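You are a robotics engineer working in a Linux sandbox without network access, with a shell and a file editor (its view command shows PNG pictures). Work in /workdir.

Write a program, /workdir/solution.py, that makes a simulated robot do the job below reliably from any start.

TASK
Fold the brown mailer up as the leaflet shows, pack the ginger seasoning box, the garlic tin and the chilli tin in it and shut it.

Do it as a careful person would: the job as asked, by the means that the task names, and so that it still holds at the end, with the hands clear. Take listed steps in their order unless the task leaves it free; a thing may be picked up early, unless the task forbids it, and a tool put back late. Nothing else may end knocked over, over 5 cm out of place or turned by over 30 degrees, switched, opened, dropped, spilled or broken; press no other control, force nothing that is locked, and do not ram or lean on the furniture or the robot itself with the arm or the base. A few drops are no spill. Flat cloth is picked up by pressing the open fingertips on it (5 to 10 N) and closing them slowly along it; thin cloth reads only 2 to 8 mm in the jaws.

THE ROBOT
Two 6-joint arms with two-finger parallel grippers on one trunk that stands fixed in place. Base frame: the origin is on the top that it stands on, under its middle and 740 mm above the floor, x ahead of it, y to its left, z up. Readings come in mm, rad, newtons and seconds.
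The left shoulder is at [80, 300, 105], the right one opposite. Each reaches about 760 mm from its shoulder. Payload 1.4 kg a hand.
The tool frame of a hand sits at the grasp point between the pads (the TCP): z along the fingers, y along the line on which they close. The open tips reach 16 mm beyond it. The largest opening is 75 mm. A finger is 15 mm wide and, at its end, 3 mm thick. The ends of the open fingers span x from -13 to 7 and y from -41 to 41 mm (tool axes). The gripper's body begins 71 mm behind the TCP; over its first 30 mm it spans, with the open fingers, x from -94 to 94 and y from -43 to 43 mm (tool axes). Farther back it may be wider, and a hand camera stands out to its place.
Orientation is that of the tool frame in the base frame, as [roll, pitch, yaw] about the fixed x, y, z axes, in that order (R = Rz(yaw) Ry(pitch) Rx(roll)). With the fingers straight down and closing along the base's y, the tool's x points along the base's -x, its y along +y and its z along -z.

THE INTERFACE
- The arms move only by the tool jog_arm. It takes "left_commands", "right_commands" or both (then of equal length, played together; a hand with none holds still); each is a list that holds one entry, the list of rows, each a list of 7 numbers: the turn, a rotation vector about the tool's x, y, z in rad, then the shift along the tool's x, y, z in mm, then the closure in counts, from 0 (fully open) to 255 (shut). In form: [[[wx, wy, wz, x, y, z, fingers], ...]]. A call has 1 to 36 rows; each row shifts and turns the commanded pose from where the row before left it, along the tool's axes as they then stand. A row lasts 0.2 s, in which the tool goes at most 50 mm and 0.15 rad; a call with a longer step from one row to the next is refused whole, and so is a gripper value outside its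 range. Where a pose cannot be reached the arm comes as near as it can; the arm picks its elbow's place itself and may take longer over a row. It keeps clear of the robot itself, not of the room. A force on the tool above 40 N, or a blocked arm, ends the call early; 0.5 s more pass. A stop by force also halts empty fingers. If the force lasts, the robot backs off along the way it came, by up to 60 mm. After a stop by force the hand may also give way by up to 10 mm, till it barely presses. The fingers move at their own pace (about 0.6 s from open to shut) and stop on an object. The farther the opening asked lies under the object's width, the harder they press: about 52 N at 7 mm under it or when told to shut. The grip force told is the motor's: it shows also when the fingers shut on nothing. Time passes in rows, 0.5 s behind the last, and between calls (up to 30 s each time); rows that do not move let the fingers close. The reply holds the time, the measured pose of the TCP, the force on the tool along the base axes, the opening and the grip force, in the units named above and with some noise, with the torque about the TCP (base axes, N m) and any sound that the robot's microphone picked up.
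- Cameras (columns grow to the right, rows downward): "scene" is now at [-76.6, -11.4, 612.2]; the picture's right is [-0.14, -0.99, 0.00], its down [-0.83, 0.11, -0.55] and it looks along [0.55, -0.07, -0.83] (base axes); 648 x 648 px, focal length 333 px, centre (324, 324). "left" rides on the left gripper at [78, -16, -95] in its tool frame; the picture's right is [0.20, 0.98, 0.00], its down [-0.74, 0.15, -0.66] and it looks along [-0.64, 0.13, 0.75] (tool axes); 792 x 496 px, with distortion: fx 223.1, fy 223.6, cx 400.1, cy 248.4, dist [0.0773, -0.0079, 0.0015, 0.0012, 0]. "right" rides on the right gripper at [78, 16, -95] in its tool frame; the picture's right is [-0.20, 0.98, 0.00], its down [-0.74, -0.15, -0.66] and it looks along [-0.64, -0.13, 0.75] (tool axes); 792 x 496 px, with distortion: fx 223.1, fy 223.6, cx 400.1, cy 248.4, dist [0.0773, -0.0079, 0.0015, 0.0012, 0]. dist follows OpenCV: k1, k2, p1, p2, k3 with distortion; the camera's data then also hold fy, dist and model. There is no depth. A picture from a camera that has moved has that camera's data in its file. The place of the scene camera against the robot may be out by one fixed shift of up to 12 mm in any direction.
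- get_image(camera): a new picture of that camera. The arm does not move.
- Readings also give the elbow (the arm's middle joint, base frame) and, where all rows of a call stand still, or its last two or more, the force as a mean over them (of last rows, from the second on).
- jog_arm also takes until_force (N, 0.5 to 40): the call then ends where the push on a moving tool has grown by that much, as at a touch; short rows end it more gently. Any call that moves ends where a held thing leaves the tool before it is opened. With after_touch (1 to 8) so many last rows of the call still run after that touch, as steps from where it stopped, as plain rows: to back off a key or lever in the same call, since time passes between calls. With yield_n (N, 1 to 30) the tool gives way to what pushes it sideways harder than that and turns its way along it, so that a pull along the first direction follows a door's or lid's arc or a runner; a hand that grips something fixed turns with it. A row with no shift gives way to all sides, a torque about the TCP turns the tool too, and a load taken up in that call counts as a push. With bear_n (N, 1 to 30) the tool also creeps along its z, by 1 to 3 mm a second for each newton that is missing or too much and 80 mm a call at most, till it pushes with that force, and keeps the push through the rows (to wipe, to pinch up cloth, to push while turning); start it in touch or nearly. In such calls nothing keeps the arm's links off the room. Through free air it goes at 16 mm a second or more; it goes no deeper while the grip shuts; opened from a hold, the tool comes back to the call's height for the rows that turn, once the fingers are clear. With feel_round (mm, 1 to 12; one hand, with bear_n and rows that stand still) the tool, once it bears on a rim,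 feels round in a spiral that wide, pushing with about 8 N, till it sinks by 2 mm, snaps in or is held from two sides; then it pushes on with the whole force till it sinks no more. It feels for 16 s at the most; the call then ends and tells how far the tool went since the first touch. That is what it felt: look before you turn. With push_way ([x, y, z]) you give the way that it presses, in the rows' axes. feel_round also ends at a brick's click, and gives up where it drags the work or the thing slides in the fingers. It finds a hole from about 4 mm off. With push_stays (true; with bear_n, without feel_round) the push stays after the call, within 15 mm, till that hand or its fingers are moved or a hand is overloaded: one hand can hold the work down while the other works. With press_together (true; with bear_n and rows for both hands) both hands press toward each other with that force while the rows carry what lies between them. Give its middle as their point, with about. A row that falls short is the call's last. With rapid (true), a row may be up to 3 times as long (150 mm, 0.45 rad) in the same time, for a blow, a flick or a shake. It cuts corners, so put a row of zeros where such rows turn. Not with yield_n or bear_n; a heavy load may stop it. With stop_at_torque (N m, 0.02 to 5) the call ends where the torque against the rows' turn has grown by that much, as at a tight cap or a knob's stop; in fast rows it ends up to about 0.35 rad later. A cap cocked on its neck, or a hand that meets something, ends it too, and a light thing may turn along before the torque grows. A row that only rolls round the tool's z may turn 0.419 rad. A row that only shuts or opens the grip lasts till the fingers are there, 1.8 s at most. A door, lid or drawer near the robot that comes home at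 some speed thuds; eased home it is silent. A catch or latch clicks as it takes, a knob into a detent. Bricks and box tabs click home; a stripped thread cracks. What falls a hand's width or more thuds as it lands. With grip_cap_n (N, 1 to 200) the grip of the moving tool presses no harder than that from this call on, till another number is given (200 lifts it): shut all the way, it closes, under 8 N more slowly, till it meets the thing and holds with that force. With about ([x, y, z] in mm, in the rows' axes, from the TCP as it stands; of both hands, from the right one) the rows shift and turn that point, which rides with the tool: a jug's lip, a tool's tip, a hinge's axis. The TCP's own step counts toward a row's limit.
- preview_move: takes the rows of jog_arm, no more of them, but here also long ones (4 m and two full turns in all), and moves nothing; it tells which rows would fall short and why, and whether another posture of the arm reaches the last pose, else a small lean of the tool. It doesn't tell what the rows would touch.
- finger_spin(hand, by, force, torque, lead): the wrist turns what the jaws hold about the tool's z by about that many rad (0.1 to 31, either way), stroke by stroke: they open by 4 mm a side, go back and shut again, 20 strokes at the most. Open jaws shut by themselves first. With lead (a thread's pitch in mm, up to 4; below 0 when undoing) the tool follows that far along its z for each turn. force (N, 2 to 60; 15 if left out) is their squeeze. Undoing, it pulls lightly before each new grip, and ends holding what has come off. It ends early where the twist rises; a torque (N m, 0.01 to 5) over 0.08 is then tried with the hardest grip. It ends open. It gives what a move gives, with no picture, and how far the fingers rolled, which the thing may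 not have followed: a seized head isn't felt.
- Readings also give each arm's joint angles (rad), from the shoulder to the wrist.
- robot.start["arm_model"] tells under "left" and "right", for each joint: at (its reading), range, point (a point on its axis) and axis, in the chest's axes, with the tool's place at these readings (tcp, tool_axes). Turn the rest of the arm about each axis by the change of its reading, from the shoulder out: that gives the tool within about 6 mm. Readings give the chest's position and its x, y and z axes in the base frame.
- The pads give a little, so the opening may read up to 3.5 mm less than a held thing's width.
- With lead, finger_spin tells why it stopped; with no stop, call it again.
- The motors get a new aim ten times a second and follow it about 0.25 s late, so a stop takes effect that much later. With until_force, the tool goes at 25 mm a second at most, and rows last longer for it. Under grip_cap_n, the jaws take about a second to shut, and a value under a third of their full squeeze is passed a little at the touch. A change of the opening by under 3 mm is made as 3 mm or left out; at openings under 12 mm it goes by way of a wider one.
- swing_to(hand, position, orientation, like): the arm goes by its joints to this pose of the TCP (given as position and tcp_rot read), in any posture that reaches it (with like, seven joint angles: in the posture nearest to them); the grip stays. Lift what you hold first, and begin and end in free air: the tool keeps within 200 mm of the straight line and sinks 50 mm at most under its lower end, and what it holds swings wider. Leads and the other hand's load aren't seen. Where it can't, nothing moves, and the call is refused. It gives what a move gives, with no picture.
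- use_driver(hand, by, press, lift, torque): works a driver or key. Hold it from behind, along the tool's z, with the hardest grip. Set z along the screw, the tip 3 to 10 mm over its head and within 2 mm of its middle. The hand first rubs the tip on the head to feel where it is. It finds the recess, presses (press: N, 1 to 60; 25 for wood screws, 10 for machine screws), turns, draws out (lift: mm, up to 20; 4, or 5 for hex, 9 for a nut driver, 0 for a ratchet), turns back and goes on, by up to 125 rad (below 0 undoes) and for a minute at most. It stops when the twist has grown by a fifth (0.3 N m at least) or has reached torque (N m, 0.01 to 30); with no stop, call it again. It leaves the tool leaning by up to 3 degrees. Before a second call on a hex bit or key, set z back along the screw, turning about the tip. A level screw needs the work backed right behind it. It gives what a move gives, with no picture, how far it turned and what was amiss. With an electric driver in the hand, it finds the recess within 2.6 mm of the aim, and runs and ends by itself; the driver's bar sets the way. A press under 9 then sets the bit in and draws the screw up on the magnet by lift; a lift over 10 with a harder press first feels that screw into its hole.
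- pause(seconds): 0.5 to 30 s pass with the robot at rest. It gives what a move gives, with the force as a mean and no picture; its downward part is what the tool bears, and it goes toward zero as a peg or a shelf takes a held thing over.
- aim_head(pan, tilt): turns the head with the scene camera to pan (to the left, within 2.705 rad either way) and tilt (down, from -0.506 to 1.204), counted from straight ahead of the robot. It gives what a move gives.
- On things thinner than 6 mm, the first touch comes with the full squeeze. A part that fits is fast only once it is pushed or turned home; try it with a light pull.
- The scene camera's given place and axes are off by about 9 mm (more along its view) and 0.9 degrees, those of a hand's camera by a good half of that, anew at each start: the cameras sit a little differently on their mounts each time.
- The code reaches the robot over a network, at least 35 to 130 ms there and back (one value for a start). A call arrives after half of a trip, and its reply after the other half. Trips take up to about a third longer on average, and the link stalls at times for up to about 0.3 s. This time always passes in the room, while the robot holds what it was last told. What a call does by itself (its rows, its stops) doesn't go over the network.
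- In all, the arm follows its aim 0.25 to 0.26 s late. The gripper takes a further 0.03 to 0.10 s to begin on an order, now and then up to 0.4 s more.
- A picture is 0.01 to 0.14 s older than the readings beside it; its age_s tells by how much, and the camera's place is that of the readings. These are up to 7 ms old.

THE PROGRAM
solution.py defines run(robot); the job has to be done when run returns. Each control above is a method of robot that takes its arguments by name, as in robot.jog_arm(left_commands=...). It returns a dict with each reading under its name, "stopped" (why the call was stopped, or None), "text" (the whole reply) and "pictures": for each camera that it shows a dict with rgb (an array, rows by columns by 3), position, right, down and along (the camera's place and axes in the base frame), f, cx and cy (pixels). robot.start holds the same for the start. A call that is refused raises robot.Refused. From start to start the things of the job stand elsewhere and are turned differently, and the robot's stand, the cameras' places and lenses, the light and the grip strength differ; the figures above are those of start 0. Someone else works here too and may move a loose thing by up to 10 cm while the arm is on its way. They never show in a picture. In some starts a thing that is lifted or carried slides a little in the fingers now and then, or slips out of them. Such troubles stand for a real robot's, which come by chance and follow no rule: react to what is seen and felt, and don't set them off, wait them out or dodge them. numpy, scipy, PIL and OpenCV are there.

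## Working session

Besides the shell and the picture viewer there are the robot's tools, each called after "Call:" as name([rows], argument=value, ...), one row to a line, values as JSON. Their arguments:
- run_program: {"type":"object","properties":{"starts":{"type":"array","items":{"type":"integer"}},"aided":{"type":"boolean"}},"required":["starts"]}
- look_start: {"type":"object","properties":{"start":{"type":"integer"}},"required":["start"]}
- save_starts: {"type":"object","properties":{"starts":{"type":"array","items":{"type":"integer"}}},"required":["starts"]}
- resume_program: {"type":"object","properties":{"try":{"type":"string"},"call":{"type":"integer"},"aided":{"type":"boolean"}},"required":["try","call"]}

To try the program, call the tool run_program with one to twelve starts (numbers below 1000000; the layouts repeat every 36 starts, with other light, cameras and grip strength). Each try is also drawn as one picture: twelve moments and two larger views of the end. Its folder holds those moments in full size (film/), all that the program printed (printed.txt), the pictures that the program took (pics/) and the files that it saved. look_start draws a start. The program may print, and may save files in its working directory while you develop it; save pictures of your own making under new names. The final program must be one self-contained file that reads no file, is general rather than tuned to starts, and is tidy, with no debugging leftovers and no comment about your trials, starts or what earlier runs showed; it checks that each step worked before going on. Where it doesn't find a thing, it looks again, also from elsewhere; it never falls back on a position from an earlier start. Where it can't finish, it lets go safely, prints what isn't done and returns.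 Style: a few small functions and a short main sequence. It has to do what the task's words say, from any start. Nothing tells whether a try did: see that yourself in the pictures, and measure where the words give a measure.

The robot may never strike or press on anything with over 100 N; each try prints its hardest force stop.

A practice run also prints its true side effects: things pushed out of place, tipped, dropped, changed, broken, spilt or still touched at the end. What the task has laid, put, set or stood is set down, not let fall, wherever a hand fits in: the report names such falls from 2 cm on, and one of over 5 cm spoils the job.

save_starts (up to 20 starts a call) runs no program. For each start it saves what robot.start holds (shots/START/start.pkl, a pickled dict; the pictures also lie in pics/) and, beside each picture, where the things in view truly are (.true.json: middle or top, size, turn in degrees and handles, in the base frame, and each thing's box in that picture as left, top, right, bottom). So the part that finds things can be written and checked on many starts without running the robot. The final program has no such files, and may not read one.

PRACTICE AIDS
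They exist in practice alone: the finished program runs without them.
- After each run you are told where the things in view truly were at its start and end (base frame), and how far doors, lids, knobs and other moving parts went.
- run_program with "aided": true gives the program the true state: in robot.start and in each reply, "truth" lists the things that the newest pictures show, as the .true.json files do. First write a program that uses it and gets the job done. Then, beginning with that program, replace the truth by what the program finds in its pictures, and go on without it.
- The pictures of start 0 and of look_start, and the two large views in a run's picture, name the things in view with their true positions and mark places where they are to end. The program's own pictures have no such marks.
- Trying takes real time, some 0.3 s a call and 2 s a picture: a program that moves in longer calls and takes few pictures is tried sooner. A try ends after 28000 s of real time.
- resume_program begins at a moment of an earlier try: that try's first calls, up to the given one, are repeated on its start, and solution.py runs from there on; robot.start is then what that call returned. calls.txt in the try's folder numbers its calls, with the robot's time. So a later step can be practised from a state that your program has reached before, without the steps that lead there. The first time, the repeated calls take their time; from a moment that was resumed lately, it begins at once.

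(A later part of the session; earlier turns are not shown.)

```bash
cd /workdir; cat sim/replica.py; cat /tmp/t1.py; cat spy.py; cat solution.py; cat tools/dry.py tools/v.py; ls runs; nproc; free -g
```

```text
"""Local MuJoCo stand-in for the robot and the mailer (development only)."""
import sys,pickle,copy; sys.path.insert(0,'/workdir')
import mujoco, lib
from lib import *
from scipy.spatial import ConvexHull
K=vec(250,330,330,16,15,9); DT=0.002
def f(*a): return ' '.join(f'{x:.6g}' for x in np.ravel(a))
def mm(*a): return f(np.ravel(a)/1000)
def arm_xml(h,err):
    s=-SIDE[h]; j=lambda i,ax,ref=0: f'<joint name="{h}{i}" axis="{f(ax)}" ref="{ref}" armature="{.1 if i<3 else .004}" damping="{K[i]*.05}" frictionloss="{K[i]*FRICTION[i]}"/>'
    I=lambda m:f'<inertial pos="0 0 0" mass="{m}" diaginertia="{f([m*.002]*3)}"/>'
    G='class="g"'; fing=''
    for sg,n in((1,'a'),(-1,'b')):
        fing+=f'<body name="{h}{n}" gravcomp="1">{I(.05)}<joint name="{h}{n}" type="slide" axis="0 {sg} 0" range="-0.0005 0.0375" damping="40" armature=".2"/><geom name="{h}_tip{n}" class="pad" mesh="tip{n}"/><geom name="{h}_root{n}" class="pad" mesh="root{n}"/></body>'
    cy=16*s
    return f'''<body pos="{mm(base_of(h)+err[:3])}" gravcomp="1">{I(1)}<joint name="{h}sag" type="slide" axis="0 0 1" stiffness="6000" damping="200"/>
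<body gravcomp="1">{I(.5)}{j(0,Z*s)}<body pos=".02 0 0" gravcomp="1">{I(.5)}{j(1,Y)}<geom name="{h}_upper" {G} type="capsule" fromto="0 0 0 0 0 .264" size=".04"/>
<body pos="0 0 .264" gravcomp="1">{I(.5)}{j(2,Y,np.pi/2)}<geom name="{h}_fore" {G} type="capsule" fromto="0 0 .03 .245 0 .06" size=".035"/>
<body pos=".245 0 .06" gravcomp="1">{I(.3)}{j(3,Y)}<geom name="{h}_link" {G} type="capsule" fromto="0 0 0 .074 0 0" size=".033"/><geom name="{h}_m5" {G} type="box" pos=".074 0 .06" size=".03 .03 .03"/>
<body pos=".074 0 0" gravcomp="1">{I(.3)}{j(4,-Z*s,np.pi/2)}<body gravcomp="1">{I(.3)}{j(5,X*s)}
<body name="{h}" pos="{mm(rot(Y*np.pi/2)@(-WRIST+err[3:6]))}" quat="{f(Rotation.from_matrix(rot(Y*np.pi/2)@rot(np.radians(err[6:]))).as_quat()[[3,0,1,2]])}" gravcomp="1">{I(.1)}
<geom name="{h}_body" {G} type="box" pos="{mm(-42,0,-74)}" size="{mm(48,44,13)}"/><geom name="{h}_motor" {G} type="cylinder" pos="{mm(-44,0,-120)}" size=".031 .04"/>
<geom name="{h}_cam" {G} type="box" pos="{mm(80,cy,-98)}" size="{mm(13,13,13)}"/><geom name="{h}_stick" {G} type="capsule" fromto="{mm(-15,cy*.4,-125,78,cy,-100)}" size=".005"/>
{fing}</body></body></body></body></body></body></body></body>'''
def model_xml(P):
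    assets=''
    for sg,n in((1,'a'),(-1,'b')):
        ring=lambda z,x0,t:[(x,sg*y,z) for x in(x0,7) for y in(0,t)]
        assets+=f'<mesh name="tip{n}" vertex="{mm(ring(16,-7,3)+ring(-14,-26,3+30*P["slope"]))}"/><mesh name="root{n}" vertex="{mm(ring(-14,-26,3+30*P["slope"])+ring(-58,-80,3+66*P["slope"]))}"/>'
    def panel(n):
        nonlocal assets
        parent,pt,way,o=PANELS[n]; o=o.copy()
        if n.startswith('inner'): o[:,1]=o[:,1].clip(-230,230)
        if n=='base': o[:,1]=o[:,1].clip(-97,97); o[:,0]=o[:,0].clip(-55.2,55.2)
        o=o[ConvexHull(o).vertices]; assets+=f'<mesh name="{n}" vertex="{mm([(*p,z) for p in o for z in (0,3)])}"/>'
        kids=''.join(panel(c) for c in NAMES if PANELS[c][0]==n)
        g=f'<geom name="{n}" class="card" mesh="{n}"/>'
        if not parent: return f'<body name="base"><freejoint name="base"/>{g}{kids}</body>'
        t=np.cross(way,Z)[:2]; on=o[abs((o-pt[:2])@way[:2])<1]@t; k=P['k']*np.ptp(on)/1000
        return f'<body name="{n}"><joint name="{n}" pos="{mm(pt)}" axis="{f(way[1],-way[0],0)}" stiffness="{k}" damping="{k*.04}" frictionloss="{k*np.radians(8)}" solimpfriction=".99 .99 .001" armature="2e-5" range="-2.5 3.1"/>{g}{kids}</body>'
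    box=panel('base'); arms=''.join(arm_xml(h,P['err'][h]) for h in HANDS)
    act=''.join(f'<position joint="{h}{i}" kp="{K[i]}"/>' for h in HANDS for i in range(6))+''.join(f'<position name="{h}{n}" joint="{h}{n}" kp="15000" forcelimited="true" forcerange="-52 52"/>' for h in HANDS for n in 'ab')
    eq=''.join(f'<joint joint1="{h}a" joint2="{h}b" solref=".004 1" solimp=".99 .999 .001"/>' for h in HANDS)
    return f'''<mujoco><compiler angle="radian"/><option timestep="{DT}" integrator="implicitfast" cone="elliptic" impratio="5" iterations="30"><flag multiccd="enable"/></option>
<default><geom solref=".004 1" solimp=".98 .995 .001"/><default class="g"><geom contype="1" conaffinity="6" friction="{P['body']}" priority="2"/></default><default class="pad"><geom type="mesh" contype="1" conaffinity="6" friction="{P['pad']} .004" condim="4" priority="2"/></default>
<default class="card"><geom type="mesh" contype="2" conaffinity="7" density="150" friction="{P['card']}"/></default></default>
<asset>{assets}</asset><worldbody><geom name="table" type="box" contype="4" conaffinity="3" priority="1" friction="{P['table']}" pos="{mm(P['edge']-500,0,-20)}" size=".5 .8 .02"/>{arms}{box}</worldbody><equality>{eq}</equality><actuator>{act}</actuator></mujoco>'''
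START=pickle.load(open('/workdir/shots/20/start.pkl','rb'))
class Sim:
    class Refused(Exception): pass
    def __init__(s,seed=0,noise=1.0,**over):
        r=s.rng=np.random.default_rng(seed); u=lambda a,b:(a+b)/2+noise*r.uniform(-1,1)*(b-a)/2
        s.noise=noise; s.P=P=dict(grip=u(.55,.7),k=u(.6,.9),pad=u(.8,1.1),body=.7,card=u(.4,.7),table=u(.5,.8),edge=u(335,450),slope=u(.27,.38),err={h:noise*r.normal(0,[.7,.7,.5,.7,.7,.3,.3,.3,.3]) for h in HANDS}); P.update(over)
        m=s.m=mujoco.MjModel.from_xml_string(model_xml(P)); d=s.d=mujoco.MjData(m)
        s.qa={h:np.array([m.joint(f'{h}{i}').qposadr[0] for i in range(6)]) for h in HANDS}
        s.ha=np.array([m.joint(n).qposadr[0] for n in NAMES[1:]]); s.hi=np.zeros(16); s.lo=np.zeros(16); s.b0=m.joint('base').qposadr[0]
        s.cmd={}; s.grip={}; s.cap={}; s.target={}; s.ga={}; s.latched=set(); s.film=[]; s.bumps={}; s.fmax=0; s.n=0; s.tag=''
        s.owner=np.array([0 if m.geom(i).name.startswith('left_') else 1 if m.geom(i).name.startswith('right_') else -1 for i in range(m.ngeom)])
        for i,h in enumerate(HANDS):
            p,R=vec(300,300*SIDE[h],300),lean(X,45,-X); s.cmd[h]=(p,R); q=ik(h,p,R)[0]; d.qpos[s.qa[h]]=q; d.ctrl[6*i:6*i+6]=q; s.target[h]=q
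            s.grip[h]=s.ga[h]=75.; s.cap[h]=52*P['grip']
            for n in 'ab': d.joint(h+n).qpos=.0375; d.actuator(h+n).ctrl=.0375
        s.put(230,0,180)
    def put(s,x,y,front,peaks={}):
        a=np.radians(front)/2; s.d.qpos[s.b0:s.b0+7]=x/1e3,y/1e3,0.0002,np.cos(a),0,0,np.sin(a)
        for n,p in peaks.items():
            i=NAMES.index(n)-1; s.hi[i]=p; s.d.qpos[s.ha[i]]=np.radians(.6*(p-30)+6)
        s.plastic(); mujoco.mj_forward(s.m,s.d); s.start=dict(START,**s.reply())
    def angles(s): return np.degrees(s.d.qpos[s.ha])
    def state(s):
        b=s.d.body('base'); R=b.xmat.reshape(3,3); return np.r_[b.xpos[:2]*1e3,np.degrees(np.arctan2(R[1,0],R[0,0]))%360,s.angles()]
    def plastic(s):
        a=s.angles(); s.hi=np.maximum(s.hi,a); s.lo=np.minimum(s.lo,a)
        rest=.6*(s.hi-30).clip(0)+.6*(s.lo+30).clip(None,0)
        for sd in '+-':
            i=[NAMES.index(n+sd)-1 for n in('outer','top','inner')]
            if sd not in s.latched and abs(a[i].sum()-270)<4 and a[i[0]]>85:
                s.latched.add(sd)
                for n in('outer','top','inner'): s.m.joint(n+sd).stiffness[:]*=10; s.m.joint(n+sd).damping[:]*=10
            if sd in s.latched: rest[i]=90
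        s.m.qpos_spring[s.ha]=np.radians(rest)
    def forces(s):
        F=np.zeros((2,3)); w=np.zeros(6); c=s.d.contact; o=s.owner[c.geom]
        for i in np.flatnonzero(o.max(1)>=0):
            mujoco.mj_contactForce(s.m,s.d,i,w); g=c.frame[i].reshape(3,3).T@w[:3]; k=int(o[i,1]>=0); F[o[i,k]]+=g*(1 if k else -1)
            a,b=s.m.geom(c.geom[i,k]).name,s.m.geom(c.geom[i,1-k]).name
            if w[0]>.3 and '_tip' not in a and '_root' not in a: key=a[0].upper()+a[a.index('_'):]+':'+b; s.bumps[key]=max(s.bumps.get(key,0),w[0])
        return F
    def tick(s):
        d=s.d
        for i,h in enumerate(HANDS):
            d.ctrl[6*i:6*i+6]+=(s.target[h]-d.ctrl[6*i:6*i+6])*.12
            s.ga[h]+=np.clip(s.grip[h]-s.ga[h],-2.5,2.5)
            for n in 'ab': a=s.m.actuator(h+n); a.forcerange[:]=-s.cap[h],52; d.ctrl[a.id]=(s.ga[h]-(8 if s.ga[h]<.5 else 0))/2000
        mujoco.mj_step(s.m,d,10); s.plastic(); s.n+=1
        if s.n%10==0: s.film.append((s.tag,d.geom_xpos.copy(),d.geom_xmat.copy()))
    def reading(s,h): return fk(h,s.d.qpos[s.qa[h]])[:2]
    def reply(s,stopped=None):
        r=dict(text='',stopped=stopped,clock=s.d.time); F=s.forces()
        for i,h in enumerate(HANDS):
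            p,R=s.reading(h); r[h+'_position']=p; r[h+'_tcp_rot']=Rotation.from_matrix(R).as_euler('xyz')
            r[h+'_finger_gap']=max(0,2000*s.d.joint(h+'a').qpos[0]-.7); r[h+'_wrist_force']=F[i]+s.rng.normal(0,1.2*s.noise,3); r[h+'_wrist_torque']=np.zeros(3)
        return r
    def jog_arm(s,until_force=None,grip_cap_n=None,**k):
        rows={h:k[h+'_commands'][0] for h in HANDS if h+'_commands' in k}; stopped=None; F0=s.F=s.forces()
        for h in rows:
            if grip_cap_n: s.cap[h]=min(grip_cap_n,52)*s.P['grip']
        for i in range(len(next(iter(rows.values())))):
            old=dict(s.cmd); n=10
            for h in rows:
                assert np.linalg.norm(rows[h][i][:3])<.15 and np.linalg.norm(rows[h][i][3:6])<50
                s.grip[h]=75*(1-rows[h][i][6]/255)
                if until_force: n=max(n,int(np.linalg.norm(rows[h][i][3:6])*2))
            for t in range(1,n+1):
                for h in rows:
                    r=np.array(rows[h][i][:6])*t/n; p,R=old[h]; s.cmd[h]=(p+R@r[3:],R@rot(r[:3]))
                    if t%2==0: s.target[h]=ik(h,*s.cmd[h])[0]
                s.tick()
                if t%2==0:
                    F=s.F=.5*s.F+.5*s.forces(); big=np.linalg.norm(F,axis=1).max(); s.fmax=max(s.fmax,big)
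                    if big>40: stopped='force'
                    if until_force and max(np.linalg.norm((F-F0)[HANDS.index(h)]) for h in rows)>until_force: stopped='touch'
                    if stopped: break
            if stopped:
                for h in rows: s.cmd[h]=s.reading(h); s.target[h]=ik(h,*s.cmd[h])[0]
                break
        for _ in range(30): s.tick()
        return s.reply(stopped)
    def pause(s,seconds):
        for _ in range(int(seconds*50)): s.tick()
        return s.reply()
    def aim_head(s,**k): return s.reply()
    def shapes(s):
        if not hasattr(s,'_sh'):
            s._sh=[]; m=s.m
            for i in range(m.ngeom):
                g=m.geom(i); z=g.size; t=g.type[0]; ring=np.array([(np.cos(a),np.sin(a),0) for a in np.arange(10)*np.pi/5])*z[0]
                if t==7: k=g.dataid[0]; v=m.mesh_vert[m.mesh_vertadr[k]:][:m.mesh_vertnum[k]].astype(float)
                elif t==6: v=np.array([(a,b,c) for a in(-1,1) for b in(-1,1) for c in(-1,1)])*z
                else: v=np.r_[ring+Z*z[1],ring-Z*z[1]]
                H=ConvexHull(v); n=g.name
                col=(225,225,225) if n=='table' else (90,110,170) if n.startswith('left_') else (100,160,100) if n.startswith('right_') else (235,150,90) if 'ear' in n else (200,120,160) if 'wing' in n else (230,200,110) if n[:3] in('inn','top','tuc') else (205,165,115)
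                s._sh.append((n,v,H.equations,H.simplices,col))
        return s._sh
    def draw(s,frame=-1,az=200,el=30,span=420,size=330,centre=None):
        tag,xp,xm=s.film[frame]; e=vec(np.cos(np.radians(az))*np.cos(np.radians(el)),np.sin(np.radians(az))*np.cos(np.radians(el)),np.sin(np.radians(el)))
        r=unit(np.cross(Z,e)); A=np.array([r,np.cross(r,e),e]); c=vec(*s.state()[:2],55) if centre is None else vec(*centre); k=size/span
        im=np.full((size,size,3),255,np.uint8); zb=np.full((size,size),-1e9); ids=np.full((size,size),-1); yy,xx=np.mgrid[:size,:size]
        for i,(n,v,eq,tri,col) in enumerate(s.shapes()):
            if n.endswith(('upper','fore')): continue
            R=A@xm[i].reshape(3,3); w=(v@R.T*1e3+A@(xp[i]*1e3-c))*k+(size/2,size/2,0)
            for t,q in zip(tri,eq):
                nn=R@q[:3]
                if nn[2]<1e-3: continue
                mk=np.zeros((size,size),np.uint8); cv2.fillConvexPoly(mk,np.int32(w[t,:2]*16),1,shift=4); mk=mk>0
                z=(w[t[0],2]-((xx[mk]-w[t[0],0])*nn[0]+(yy[mk]-w[t[0],1])*nn[1])/nn[2]).clip(w[t,2].min(),w[t,2].max()); ok=z>zb[mk]; a,b=yy[mk][ok],xx[mk][ok]
                zb[a,b]=z[ok]; im[a,b]=np.array(col)*(.55+.45*abs(nn@unit(vec(.3,-.5,.8)))); ids[a,b]=i
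        im[1:,1:][(ids[1:,1:]!=ids[:-1,1:])|(ids[1:,1:]!=ids[1:,:-1])]=40
        cv2.putText(im,f'{frame} {tag}',(3,12),0,.4,(200,0,0),1); return im
    def sheet(s,frames,cols=4,views=({},),out='/workdir/out/a.png'):
        from PIL import Image
        ims=[s.draw(fr,**v) for v in views for fr in frames]
        while len(ims)%cols: ims.append(ims[0]*0+255)
        Image.fromarray(np.vstack([np.hstack(ims[i:i+cols]) for i in range(0,len(ims),cols)])).save(out)
def I(v): return '('+','.join(str(int(round(x))) for x in v)+')'
SH={n:(''.join(w[0] for w in n.rstrip('+-').split()) if 'ear' in n else n.rstrip('+-')[:2])+(n[-1] if n[-1] in '+-' else '') for n in NAMES}
def show(st): return I(st[:3])+' '+' '.join(f"{SH[n]}={a:.0f}" for n,a in zip(NAMES[1:],st[3:]) if abs(a)>2.5)
class SRig(Rig):
    loud=False
    def __init__(s,sim):
        Rig.__init__(s,sim)
        for a in s.arms.values(): a.set_error(np.r_[np.zeros(8),2.5,np.zeros(6)])
    def play(s,plans,**k):
        r=Rig.play(s,plans,**k); sim=s.robot
        if s.loud or (r and r!='touch' and s.loud is not None):
            o=f'{len(sim.film)-1} {sim.tag}'
            for h in plans: a=s.arms[h]; p,R=a.pose(); o+=f" {h[0].upper()}{I(p+R[:,2]*TIP)} e{I(p-a.goal[0])} F{I(a.force)} g{a.gap:.0f}"
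            print(o,r or '','|',show(sim.state()),' '.join(f'{k}{v:.0f}' for k,v in sim.bumps.items())); sim.bumps={}
        return r
    def say(s,*a):
        sim=s.robot
        if s.loud is not None: print(len(sim.film)-1,*a,'|',show(sim.state()),' '.join(f'{k}{v:.0f}' for k,v in sim.bumps.items())); sim.bumps={}
def look(rig,box,*a,**k):
    sim=rig.robot; box.state[:]=sim.state()+sim.noise*sim.rng.normal(0,np.r_[1,1,.4,np.ones(16)*1.5]); return True
lib.look=look
def fresh(seed=0,noise=1.0,pose=(230,0,180),peaks={},**over):
    sim=Sim(seed,noise,**over); sim.put(*pose,peaks); sim.pause(.5); rig=SRig(sim); box=Box(*pose); look(rig,box); return sim,rig,box
import sys,time; sys.path.insert(0,'/workdir/sim')
from replica import *
t=time.time(); sim,rig,box=fresh(0,0,(246,115,15),edge=375); rig.loud=False
for i in range(3):
    c=Crease(box,'front',45); lever(rig,'left',c,level_hand(rig.arms['left'],c,46)); look(rig,box); rig.say('lever',sim.hi[0])
sim,rig,box=fresh(0,0,(230,0,180),{'front':90},edge=375); rig.loud=True
for i in range(3):
    out=box.way(0,1,0); c=Crease(box,'back',122); lever(rig,'right',c,lean(-out,20,-out),44,5); look(rig,box); rig.say('lever',sim.hi[1]); rig.loud=False
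rig.loud=True
overfold(rig,box,'back',1)
print(sim.d.time,time.time()-t); n=len(sim.film); sim.sheet(np.linspace(20,n-1,16).astype(int),views=[dict(az=-110,el=15)])
"""Development harness: logs every call, keeps pictures with their arm states, checkpoints."""
import os, sys, pickle, time, traceback, copy
import lib
from lib import *
np.set_printoptions(precision=1,suppress=True,linewidth=220)
import re
_m=re.search(r'start(\d+)',os.getcwd()); START=int(_m.group(1)) if _m else -1
def I(v): return '('+','.join(str(int(round(x))) for x in v)+')'
TN={'front wall':'front','back wall':'back','lid':'lid','tuck flap':'tuck'}
for s,n in(('right','+'),('left','-')):
    TN.update({s+' front ear':'front ear'+n,s+' back ear':'back ear'+n,s+' outer wall':'outer'+n,s+' wall top':'top'+n,s+' inner wall':'inner'+n,s+' lid wing':'wing'+n,s+' wing':'wing'+n})
SH={n:(''.join(w[0] for w in n.rstrip('+-').split()) if 'ear' in n else n.rstrip('+-')[:2])+(n[-1] if n[-1] in '+-' else '') for n in NAMES}
class Spy:
    def __init__(s,robot):
        s.robot=robot; s.start=robot.start; s.Refused=robot.Refused; s.n=0; s.truth={}; s.fresh=set(); s.raw=open('raw.pkl','ab'); s.rig=None; s.clock=0; s.f=open('log.txt','a'); s.note(s.start); s.t0=time.time()
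    def note(s,r):
        if r.get('truth') is not None:
            s.fresh={TN.get(t['name'].replace('brown mailer ','')) for t in r['truth']}
            for t in r['truth']: s.truth[t['name'].replace('brown mailer ','')]=t
        s.clock=r.get('clock',s.clock)
    def __getattr__(s,name):
        def call(**k):
            r=getattr(s.robot,name)(**k); s.n+=1; s.note(r)
            pickle.dump((s.n,name,k,{a:b for a,b in r.items() if a!='pictures'},{h:(a.told,a.aim) for h,a in s.rig.arms.items()} if s.rig else None),s.raw); s.raw.flush()
            extra=[l[:150] for l in r['text'].split('\n') if l and not l.startswith(('clock','left_','right_','chest','head pan')) and 'joints allow' not in l and 'stops so far' not in l and 'as much as was asked' not in l and 'picture' not in l.lower()[:40] and not l.startswith('stopped in')]
            if extra and name!='get_image': s.log('   TEXT',extra)
            return r
        return call
    def log(s,*a): print(*a,file=s.f,flush=True)
    def true_state(s):
        b=s.truth.get('brown mailer'); st=np.zeros(19)
        if b: st[:3]=*b['centre'][:2],b['yaw']-90
        for n,t in s.truth.items():
            if n in TN and 'now' in t: st[2+NAMES.index(TN[n])]=t['now']
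        return st
    def ang(s):
        b=s.truth.get('brown mailer')
        if not b: return ''
        return f"T{I(b['centre'])}{(b['yaw']-90)%360:.0f}"+(f" t{b['tilt']}" if b['tilt'] else '')+' '+show(s.true_state(),s.fresh)
def show(st,fresh=NAMES): return ' '.join(f"{SH[n]}{'=' if n in fresh else '?'}{a:.0f}" for n,a in zip(NAMES[1:],st[3:]) if abs(a)>1.4)
class DRig(Rig):
    tag=''; loud=True
    def play(s,plans,**k):
        goal={h:s.arms[h].pose(p[-1][0])[0] for h,p in plans.items()}
        r=Rig.play(s,plans,**k)
        if s.loud or r:
            o=f"#{s.robot.n} {s.tag}"
            for h in plans:
                a=s.arms[h]; p,R=a.pose(); o+=f" {h[0].upper()}{I(p+R[:,2]*TIP)} e{I(p-goal[h])} F{I(a.force)} g{a.gap:.0f}"
            s.robot.log(o,'STOP '+r[:60] if r else '','|',s.robot.ang())
        return r
    def view(s,camera):
        v=Rig.view(s,camera); os.makedirs('v',exist_ok=True)
        w=copy.copy(v); w.light=w.brown=None; w.rgb=cv2.imencode('.png',v.rgb)[1]; w.hidden=cv2.imencode('.png',v.hidden)[1]
        w.truth=s.robot.true_state(); w.all=dict(s.robot.truth); w.camera=camera; w.tag=s.tag; w.arms=copy.deepcopy(s.arms); w.box=copy.deepcopy(getattr(s,'box',None))
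        pickle.dump(w,open(f'v/{s.robot.n:04d}.pkl','wb'))
        return v
    def say(s,*a): s.robot.log(f'#{s.robot.n} t={s.robot.clock:.0f}',*a,'|',s.robot.ang())
    def mark(s,name):
        d={k:v for k,v in s.__dict__.items() if k!='robot'}
        pickle.dump((d,s.robot.n,s.robot.truth),open(f'mark_{name}.pkl','wb')); s.say('MARK',name)
def load_view(f):
    w=pickle.load(open(f,'rb')); hid=cv2.imdecode(w.hidden,0)
    v=View(dict(rgb=cv2.imdecode(w.rgb,1),f=w.f[0],fy=w.f[1],cx=w.centre[0],cy=w.centre[1],dist=w.lens),w.place,w.axes,w.arms.values())
    for k in('truth','all','camera','tag','arms','box'): setattr(v,k,getattr(w,k))
    return v
def begin(robot,mark=None):
    spy=Spy(robot)
    if mark:
        d,n,truth=pickle.load(open(mark,'rb')); rig=DRig.__new__(DRig); rig.__dict__.update(d); rig.robot=spy; spy.n=n; spy.truth={**truth,**spy.truth}
    else: rig=DRig(spy)
    spy.rig=rig
    return rig
def guarded(f):
    def run(robot):
        try: f(robot)
        except Exception: print(traceback.format_exc()[-700:])
    return run
def draw(view,state,k=1,mask=.0):
    im=(view.rgb*(1-mask*view.hidden[...,None])).astype(np.uint8); im=cv2.resize(im,None,fx=k,fy=k,interpolation=cv2.INTER_CUBIC)
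    if state is not None:
        _,_,px,_,oc=outline(view,state)
        for p,o in zip(px,oc): cv2.circle(im,tuple(np.int32(((p+.5)*k-.5)*16).tolist()),14,(0,80,255) if o else (255,0,0),-1,cv2.LINE_AA,4)
    return im
import sys; sys.path.insert(0,'/workdir')
from spy import *
@guarded
def run(robot):
    rig=begin(robot,'/workdir/runs/018_start20/mark_placed.pkl'); box=rig.box; rig.loud=False
    h,o='left','right'; arm=rig.arms[h]
    rig.view('scene')
    def sync():
        if not getattr(lib,'DRY',0): box.state=rig.robot.true_state()
    def bend(a):
        sync(); c,w=box.at(56.5,-30,3),box.way(1,0,0); ax=np.cross(w,Z); R=level_hand(arm,c,w,a-90)
        pinch(rig,h,c,w,63.5*np.cos(np.radians(box['front'])),R); foot=c-1.5*Z
        g=lambda b,op,r=9: tip_at(foot+turn(ax,b-90)@Z*r,turn(ax,b-90)@R,op)
        rig.move({h:[g(b,SHUT) for b in np.linspace(90,a,4)[1:]]},25,hold=1); rig.say('held',a,I(arm.force))
        m=box['front']; m=np.clip(m,50,120)
        rig.move({h:[g((a+m)/2,SHUT),g(m,SHUT,12),g(m,30,12),g(m,40,80)]},25,hold=1); rig.say('   free')
    def push(a):
        sync(); c,w=box.at(56.5,-30,1.5),box.way(1,0,0); ax=np.cross(w,Z); R=frame(-Z,Y)
        g=lambda b: tip_at(c+turn(ax,b)@(45*w+4*Z),R,SHUT); m=box['front']+25
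        rig.swing({h:backed(g(m),50,Z)}); rig.move({h:[g(b) for b in np.linspace(m,a,6)]},15,hold=2); rig.say('pushed',a,I(arm.force))
        rig.move({h:[g(b) for b in np.linspace(a,m,6)[1:]]+[backed(g(m),50,Z)]},20,hold=1); rig.say('   free')
    bend(90); bend(45); bend(90); bend(45); push(25); push(2); push(2)
    sync()
    if box['front']>42: bend(90); bend(110); bend(130)
    else:
        rig.tag='lever'; lever_up(rig,h,box.at(56.5,-45,3),box.way(1,0,0),63.5*np.cos(np.radians(box['front']))); rig.say('lever'); sync()
        if box['front']>42: bend(90); bend(110); bend(130)
    sync(); rig.loud=True; rig.tag='hold'
    R=lean(-Y,42,Y); g=tip_at(box.at(-32,-25,3)+7*abs(R[2,0])*Z,R,36)
    rig.swing({h:backed(g,80,Z)}); rig.move({h:[backed(g,6,Z)]}); rig.move({h:[backed(g,1,vec(0,9,-13))]},6)
    R=lean(Y,30,-Y); rig.tag='over'; A=rig.arms[o]
    for top in (160,185):
        sync(); c,w=box.at(56.5,15,1.5),box.way(1,0,0); ax=np.cross(w,Z); m=box['front']-20
        g=lambda b: tip_at(c+turn(ax,b)@(50*w-4*Z),R,SHUT); d=np.zeros(3)
        rig.swing({o:backed(g(m),70,Z)}); rig.move({o:[g(m)]})
        for b in [100,120,135,148,160,170,178,185]:
            if b>top: break
            rig.move({o:[backed(g(b),1,d)]},15,hold=2); d=np.clip(d+(g(b)[0]-A.pose()[0])*(1,1,0),-25,25)
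        rig.move({o:[g(b) for b in np.linspace(top,m,7)[1:]]+[backed(g(m),70,Z)]},30,hold=1)
    rig.mark('end')
"""ideal robot, vision stubbed: catches joint limits and crashes before a real run"""
import sys,os,pickle,json,glob,shutil
sys.path.insert(0,'/workdir')
S=int(sys.argv[1]); d=f'/tmp/dry_start{S}'; shutil.rmtree(d,ignore_errors=True); os.makedirs(d); os.chdir(d)
import lib
from lib import *
class Fake:
    class Refused(Exception): pass
    def __init__(s):
        s.start=pickle.load(open(f'/workdir/shots/{S%36}/start.pkl','rb')); T={}
        for f in glob.glob(f'/workdir/shots/{S%36}/pics/*.true.json'):
            t=json.load(open(f))
            for x in (t if isinstance(t,list) else t['things']): T[x['name']]=x
        s.start['truth']=list(T.values()); s.t=0
        s.P={h:[np.array(s.start[h+'_position']),Rotation.from_euler('xyz',s.start[h+'_tcp_rot']).as_matrix(),75] for h in HANDS}
    def out(s,stopped=None):
        r=dict(s.start,text='',stopped=stopped,clock=s.t)
        for h,(p,R,g) in s.P.items():
            r[h+'_position']=list(p); r[h+'_tcp_rot']=list(Rotation.from_matrix(R).as_euler('xyz')); r[h+'_finger_gap']=g
        return r
    def jog_arm(s,**k):
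        s.t+=0.6
        for h in HANDS:
            rows=k.get(h+'_commands',[[]])[0]
            for row in rows:
                assert np.linalg.norm(row[:3])<0.15 and np.linalg.norm(row[3:6])<50,('long row',row)
                s.t+=0.2/len([x for x in k if 'commands' in x])
                p,R,g=s.P[h]; p=p+R@row[3:6]; R=R@rot(row[:3]); g=75*(1-row[6]/255); s.P[h]=[p,R,g]
        return s.out()
    def swing_to(s,hand,position,orientation,**k):
        s.P[hand][:2]=np.array(position),Rotation.from_euler('xyz',orientation).as_matrix(); s.t+=2
        return s.out()
    def __getattr__(s,n): return lambda **k:s.out()
_fit=lib.fit
def fit(views,state,spread,cs,reaches):
    if views[0].rgb.shape[0]==648 and spread[0]==60: return _fit(views,state,spread,cs,reaches)
    return state,1.0,300
lib.fit=fit
lib.DRY=True
import solution
f=Fake(); solution.run(f); print('dry time',round(f.t))
"""v.py [-c x0 y0 x1 y1] [-k scale] [-n cols] [-o t|b|n overlay] run_start:call ..."""
import sys,os,glob; sys.path.insert(0,'/workdir'); os.makedirs('/tmp/x',exist_ok=True); os.chdir('/tmp/x')
from spy import *
from PIL import Image
a=sys.argv[1:]; crop=None; k=1; cols=2; ov='n'; ims=[]; gamma=1
while a:
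    x=a.pop(0)
    if x=='-c': crop=[int(a.pop(0)) for _ in range(4)]
    elif x=='-k': k=float(a.pop(0))
    elif x=='-n': cols=int(a.pop(0))
    elif x=='-o': ov=a.pop(0)
    elif x=='-g': gamma=float(a.pop(0))
    else:
        r,cs=x.split(':'); n,s=r.split('_'); d=glob.glob(f'/workdir/runs/{int(n):03d}_start{s}')+glob.glob(f'/workdir/runs/{int(n):03d}_start{s}_*')
        for c in cs.split(','):
            v=load_view(f'{d[0]}/v/{int(c):04d}.pkl'); v.rgb=(255*(v.rgb/255)**gamma).astype(np.uint8); st={'n':None,'t':v.truth,'b':v.box.state if v.box else None}[ov]
            if ov=='t' and v.box: st=np.r_[v.box.state[:3],st[3:]]
            im=draw(v,st,k)
            if ov!='n':
                for arm in v.arms.values():
                    p,R=arm.pose()
                    for sg in(1,-1):
                        for xx in(7,-7):
                            m=(v.project(p+R@vec(xx,sg*arm.gap/2,16))+.5)*k-.5
                            if abs(m).max()<3000: cv2.circle(im,tuple(m.round().astype(int).tolist()),2,(0,255,0) if xx>0 else (0,255,255),-1)
            if crop: im=im[int(crop[1]*k):int(crop[3]*k),int(crop[0]*k):int(crop[2]*k)]
            im=np.ascontiguousarray(im); cv2.putText(im,f'{s}:{c}',(4,16),0,.55,(255,255,0),1); ims.append(im)
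H=max(i.shape[0] for i in ims); W=max(i.shape[1] for i in ims); ims=[np.pad(i,((0,H-i.shape[0]),(0,W-i.shape[1]),(0,0))) for i in ims]
while len(ims)%cols: ims.append(ims[0]*0)
Image.fromarray(np.vstack([np.hstack(ims[i:i+cols]) for i in range(0,len(ims),cols)])).save('/workdir/out/a.png')
003_start31
004_start21
005_start0
005_start21
006_start0
006_start21
007_start21
008_start21
008_start57
008_start93
009_start23
009_start59
010_start131
010_start23
010_start59
010_start95
011_start21
011_start57
012_start21
012_start57
013_start0
013_start21
013_start23
013_start59
014_start19
014_start20
014_start21
015_start0
015_start19
015_start20
016_start128
016_start20
016_start56
016_start92
017_start20
017_start23
018_start20
018_start23
019_start20
020_start20
2
               total        used        free      shared  buff/cache   available
Mem:               3           0           3           0           0           3
Swap:              0           0           0
```

View /workdir/start0/pics/000_scene.png

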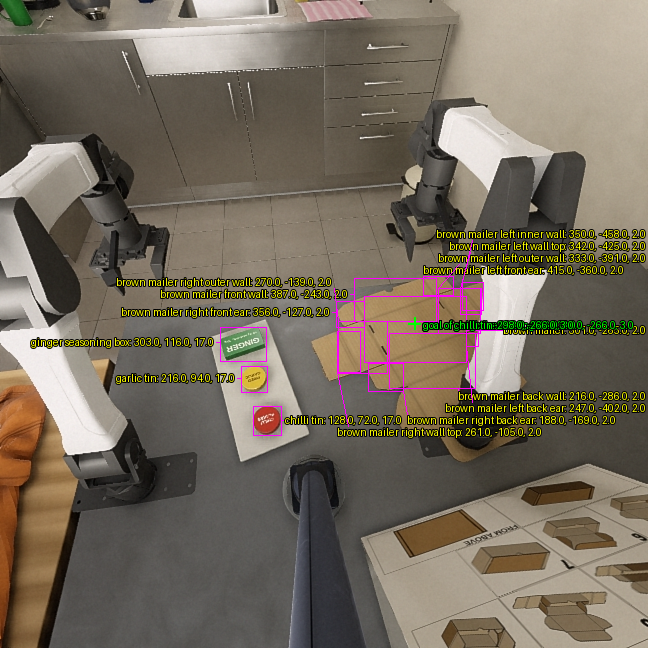

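```bash
cd /workdir; ls start0/pics pics | head -40; ls out; cat shots/20/pics/*scene*.true.json | head -c 5000; ls runs/020_start20 runs/018_start20
```

```text
pics:

start0/pics:
000_left.json
000_left.png
000_right.json
000_right.png
000_scene.json
000_scene.png
a.png
b.png
m0.png
m1.png
m2.png
top.txt
{"time_s": 0.0, "things": [{"name": "brown mailer", "centre": [246.0, 115.0, 2.0], "size": [196.0, 113.0, 3.0], "yaw": 105.0, "tilt": 0, "foot_top_z": [0.0, 3.0], "box": [324, 344, 402, 398]}, {"name": "ginger seasoning box", "centre": [297.0, 403.0, 17.0], "size": [85.0, 48.0, 17.0], "yaw": 33.0, "tilt": 0, "foot_top_z": [8.0, 25.0], "box": [288, 301, 297, 325]}, {"name": "brown mailer inside", "top": [243.0, 114.0, 3.0], "size": [152.0, 86.0], "yaw": 105.0}, {"name": "garlic tin", "centre": [248.0, 478.0, 17.0], "size": [50.0, 50.0, 17.0], "yaw": 33.0, "tilt": 0, "foot_top_z": [8.0, 25.0], "box": [252, 306, 259, 321]}, {"name": "chilli tin", "centre": [199.0, 553.0, 17.0], "size": [50.0, 50.0, 17.0], "yaw": 33.0, "tilt": 0, "foot_top_z": [8.0, 25.0], "box": [223, 307, 240, 322]}, {"name": "brown mailer right front ear", "centre": [300.0, 253.0, 2.0], "handles": [[291.0, 271.0, 2.0]], "moves": "turns", "axis": [0.97, 0.25, 0.0], "pivot": [308.0, 229.0, 2.0], "now": -0.0, "shut_open": [90.0, 0.0], "box": [320, 327, 341, 344]}, {"name": "brown mailer front wall", "centre": [331.0, 137.0, 2.0], "moves": "turns", "axis": [0.25, -0.97, 0.0], "pivot": [301.0, 129.0, 2.0], "now": 0.0, "shut_open": [90.0, 0.0], "box": [336, 328, 404, 360]}, {"name": "brown mailer right outer wall", "centre": [213.0, 241.0, 2.0], "moves": "turns", "axis": [0.97, 0.25, 0.0], "pivot": [221.0, 210.0, 2.0], "now": -0.0, "shut_open": [90.0, 0.0], "box": [302, 339, 335, 379]}, {"name": "brown mailer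 right wall top", "centre": [204.0, 274.0, 2.0], "moves": "turns", "axis": [0.97, 0.25, 0.0], "pivot": [205.0, 271.0, 2.0], "now": 0.0, "shut_open": [90.0, 0.0], "box": [300, 340, 314, 372]}, {"name": "brown mailer right inner wall", "centre": [196.0, 307.0, 2.0], "handles": [[190.0, 330.0, 2.0]], "moves": "turns", "axis": [0.97, 0.25, 0.0], "pivot": [204.0, 277.0, 2.0], "now": 0.0, "shut_open": [90.0, 0.0], "box": [286, 335, 312, 371]}, {"name": "white prep board", "centre": [248.0, 478.0, 4.0], "size": [130.0, 280.0, 8.0], "yaw": 33.0, "tilt": 0, "foot_top_z": [0.0, 8.0], "box": [213, 299, 305, 334]}, {"name": "brown mailer left inner wall", "centre": [297.0, -78.0, 2.0], "handles": [[303.0, -100.0, 2.0]], "moves": "turns", "axis": [-0.97, -0.25, 0.0], "pivot": [289.0, -48.0, 2.0], "now": 0.0, "shut_open": [90.0, 0.0], "box": [426, 368, 453, 410]}, {"name": "brown mailer left wall top", "centre": [288.0, -44.0, 2.0], "moves": "turns", "axis": [-0.97, -0.25, 0.0], "pivot": [288.0, -41.0, 2.0], "now": 0.0, "shut_open": [90.0, 0.0], "box": [424, 367, 428, 405]}, {"name": "brown mailer left front ear", "centre": [361.0, 21.0, 2.0], "handles": [[362.0, 1.0, 2.0]], "moves": "turns", "axis": [-0.97, -0.25, 0.0], "pivot": [356.0, 46.0, 2.0], "now": -0.0, "shut_open": [90.0, 0.0], "box": [401, 343, 421, 364]}, {"name": "brown mailer right back ear", "centre": [132.0, 209.0, 2.0], "handles": [[131.0, 229.0, 2.0]], "moves": "turns", "axis": [0.97, 0.25, 0.0], "pivot": [136.0, 184.0, 2.0], "now": 0.0, "shut_open": [90.0, 0.0], "box": [302, 375, 325, 400]}, {"name": "brown mailer left outer wall", "centre": [280.0, -11.0, 2.0], "moves": "turns", "axis": [-0.97, -0.25, 0.0], "pivot": [271.0, 20.0, 2.0], "now": -0.0, "shut_open": [90.0, 0.0], "box": [398, 360, 426, 406]}]}runs/018_start20:
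calls.txt
film
film.png
log.txt
mark_end.pkl
mark_front.pkl
mark_levered.pkl
mark_placed.pkl
pics
printed.txt
solution.py
v

runs/020_start20:
calls.txt
film
film.png
log.txt
mark_end.pkl
pics
printed.txt
raw.pkl
solution.py
v
```

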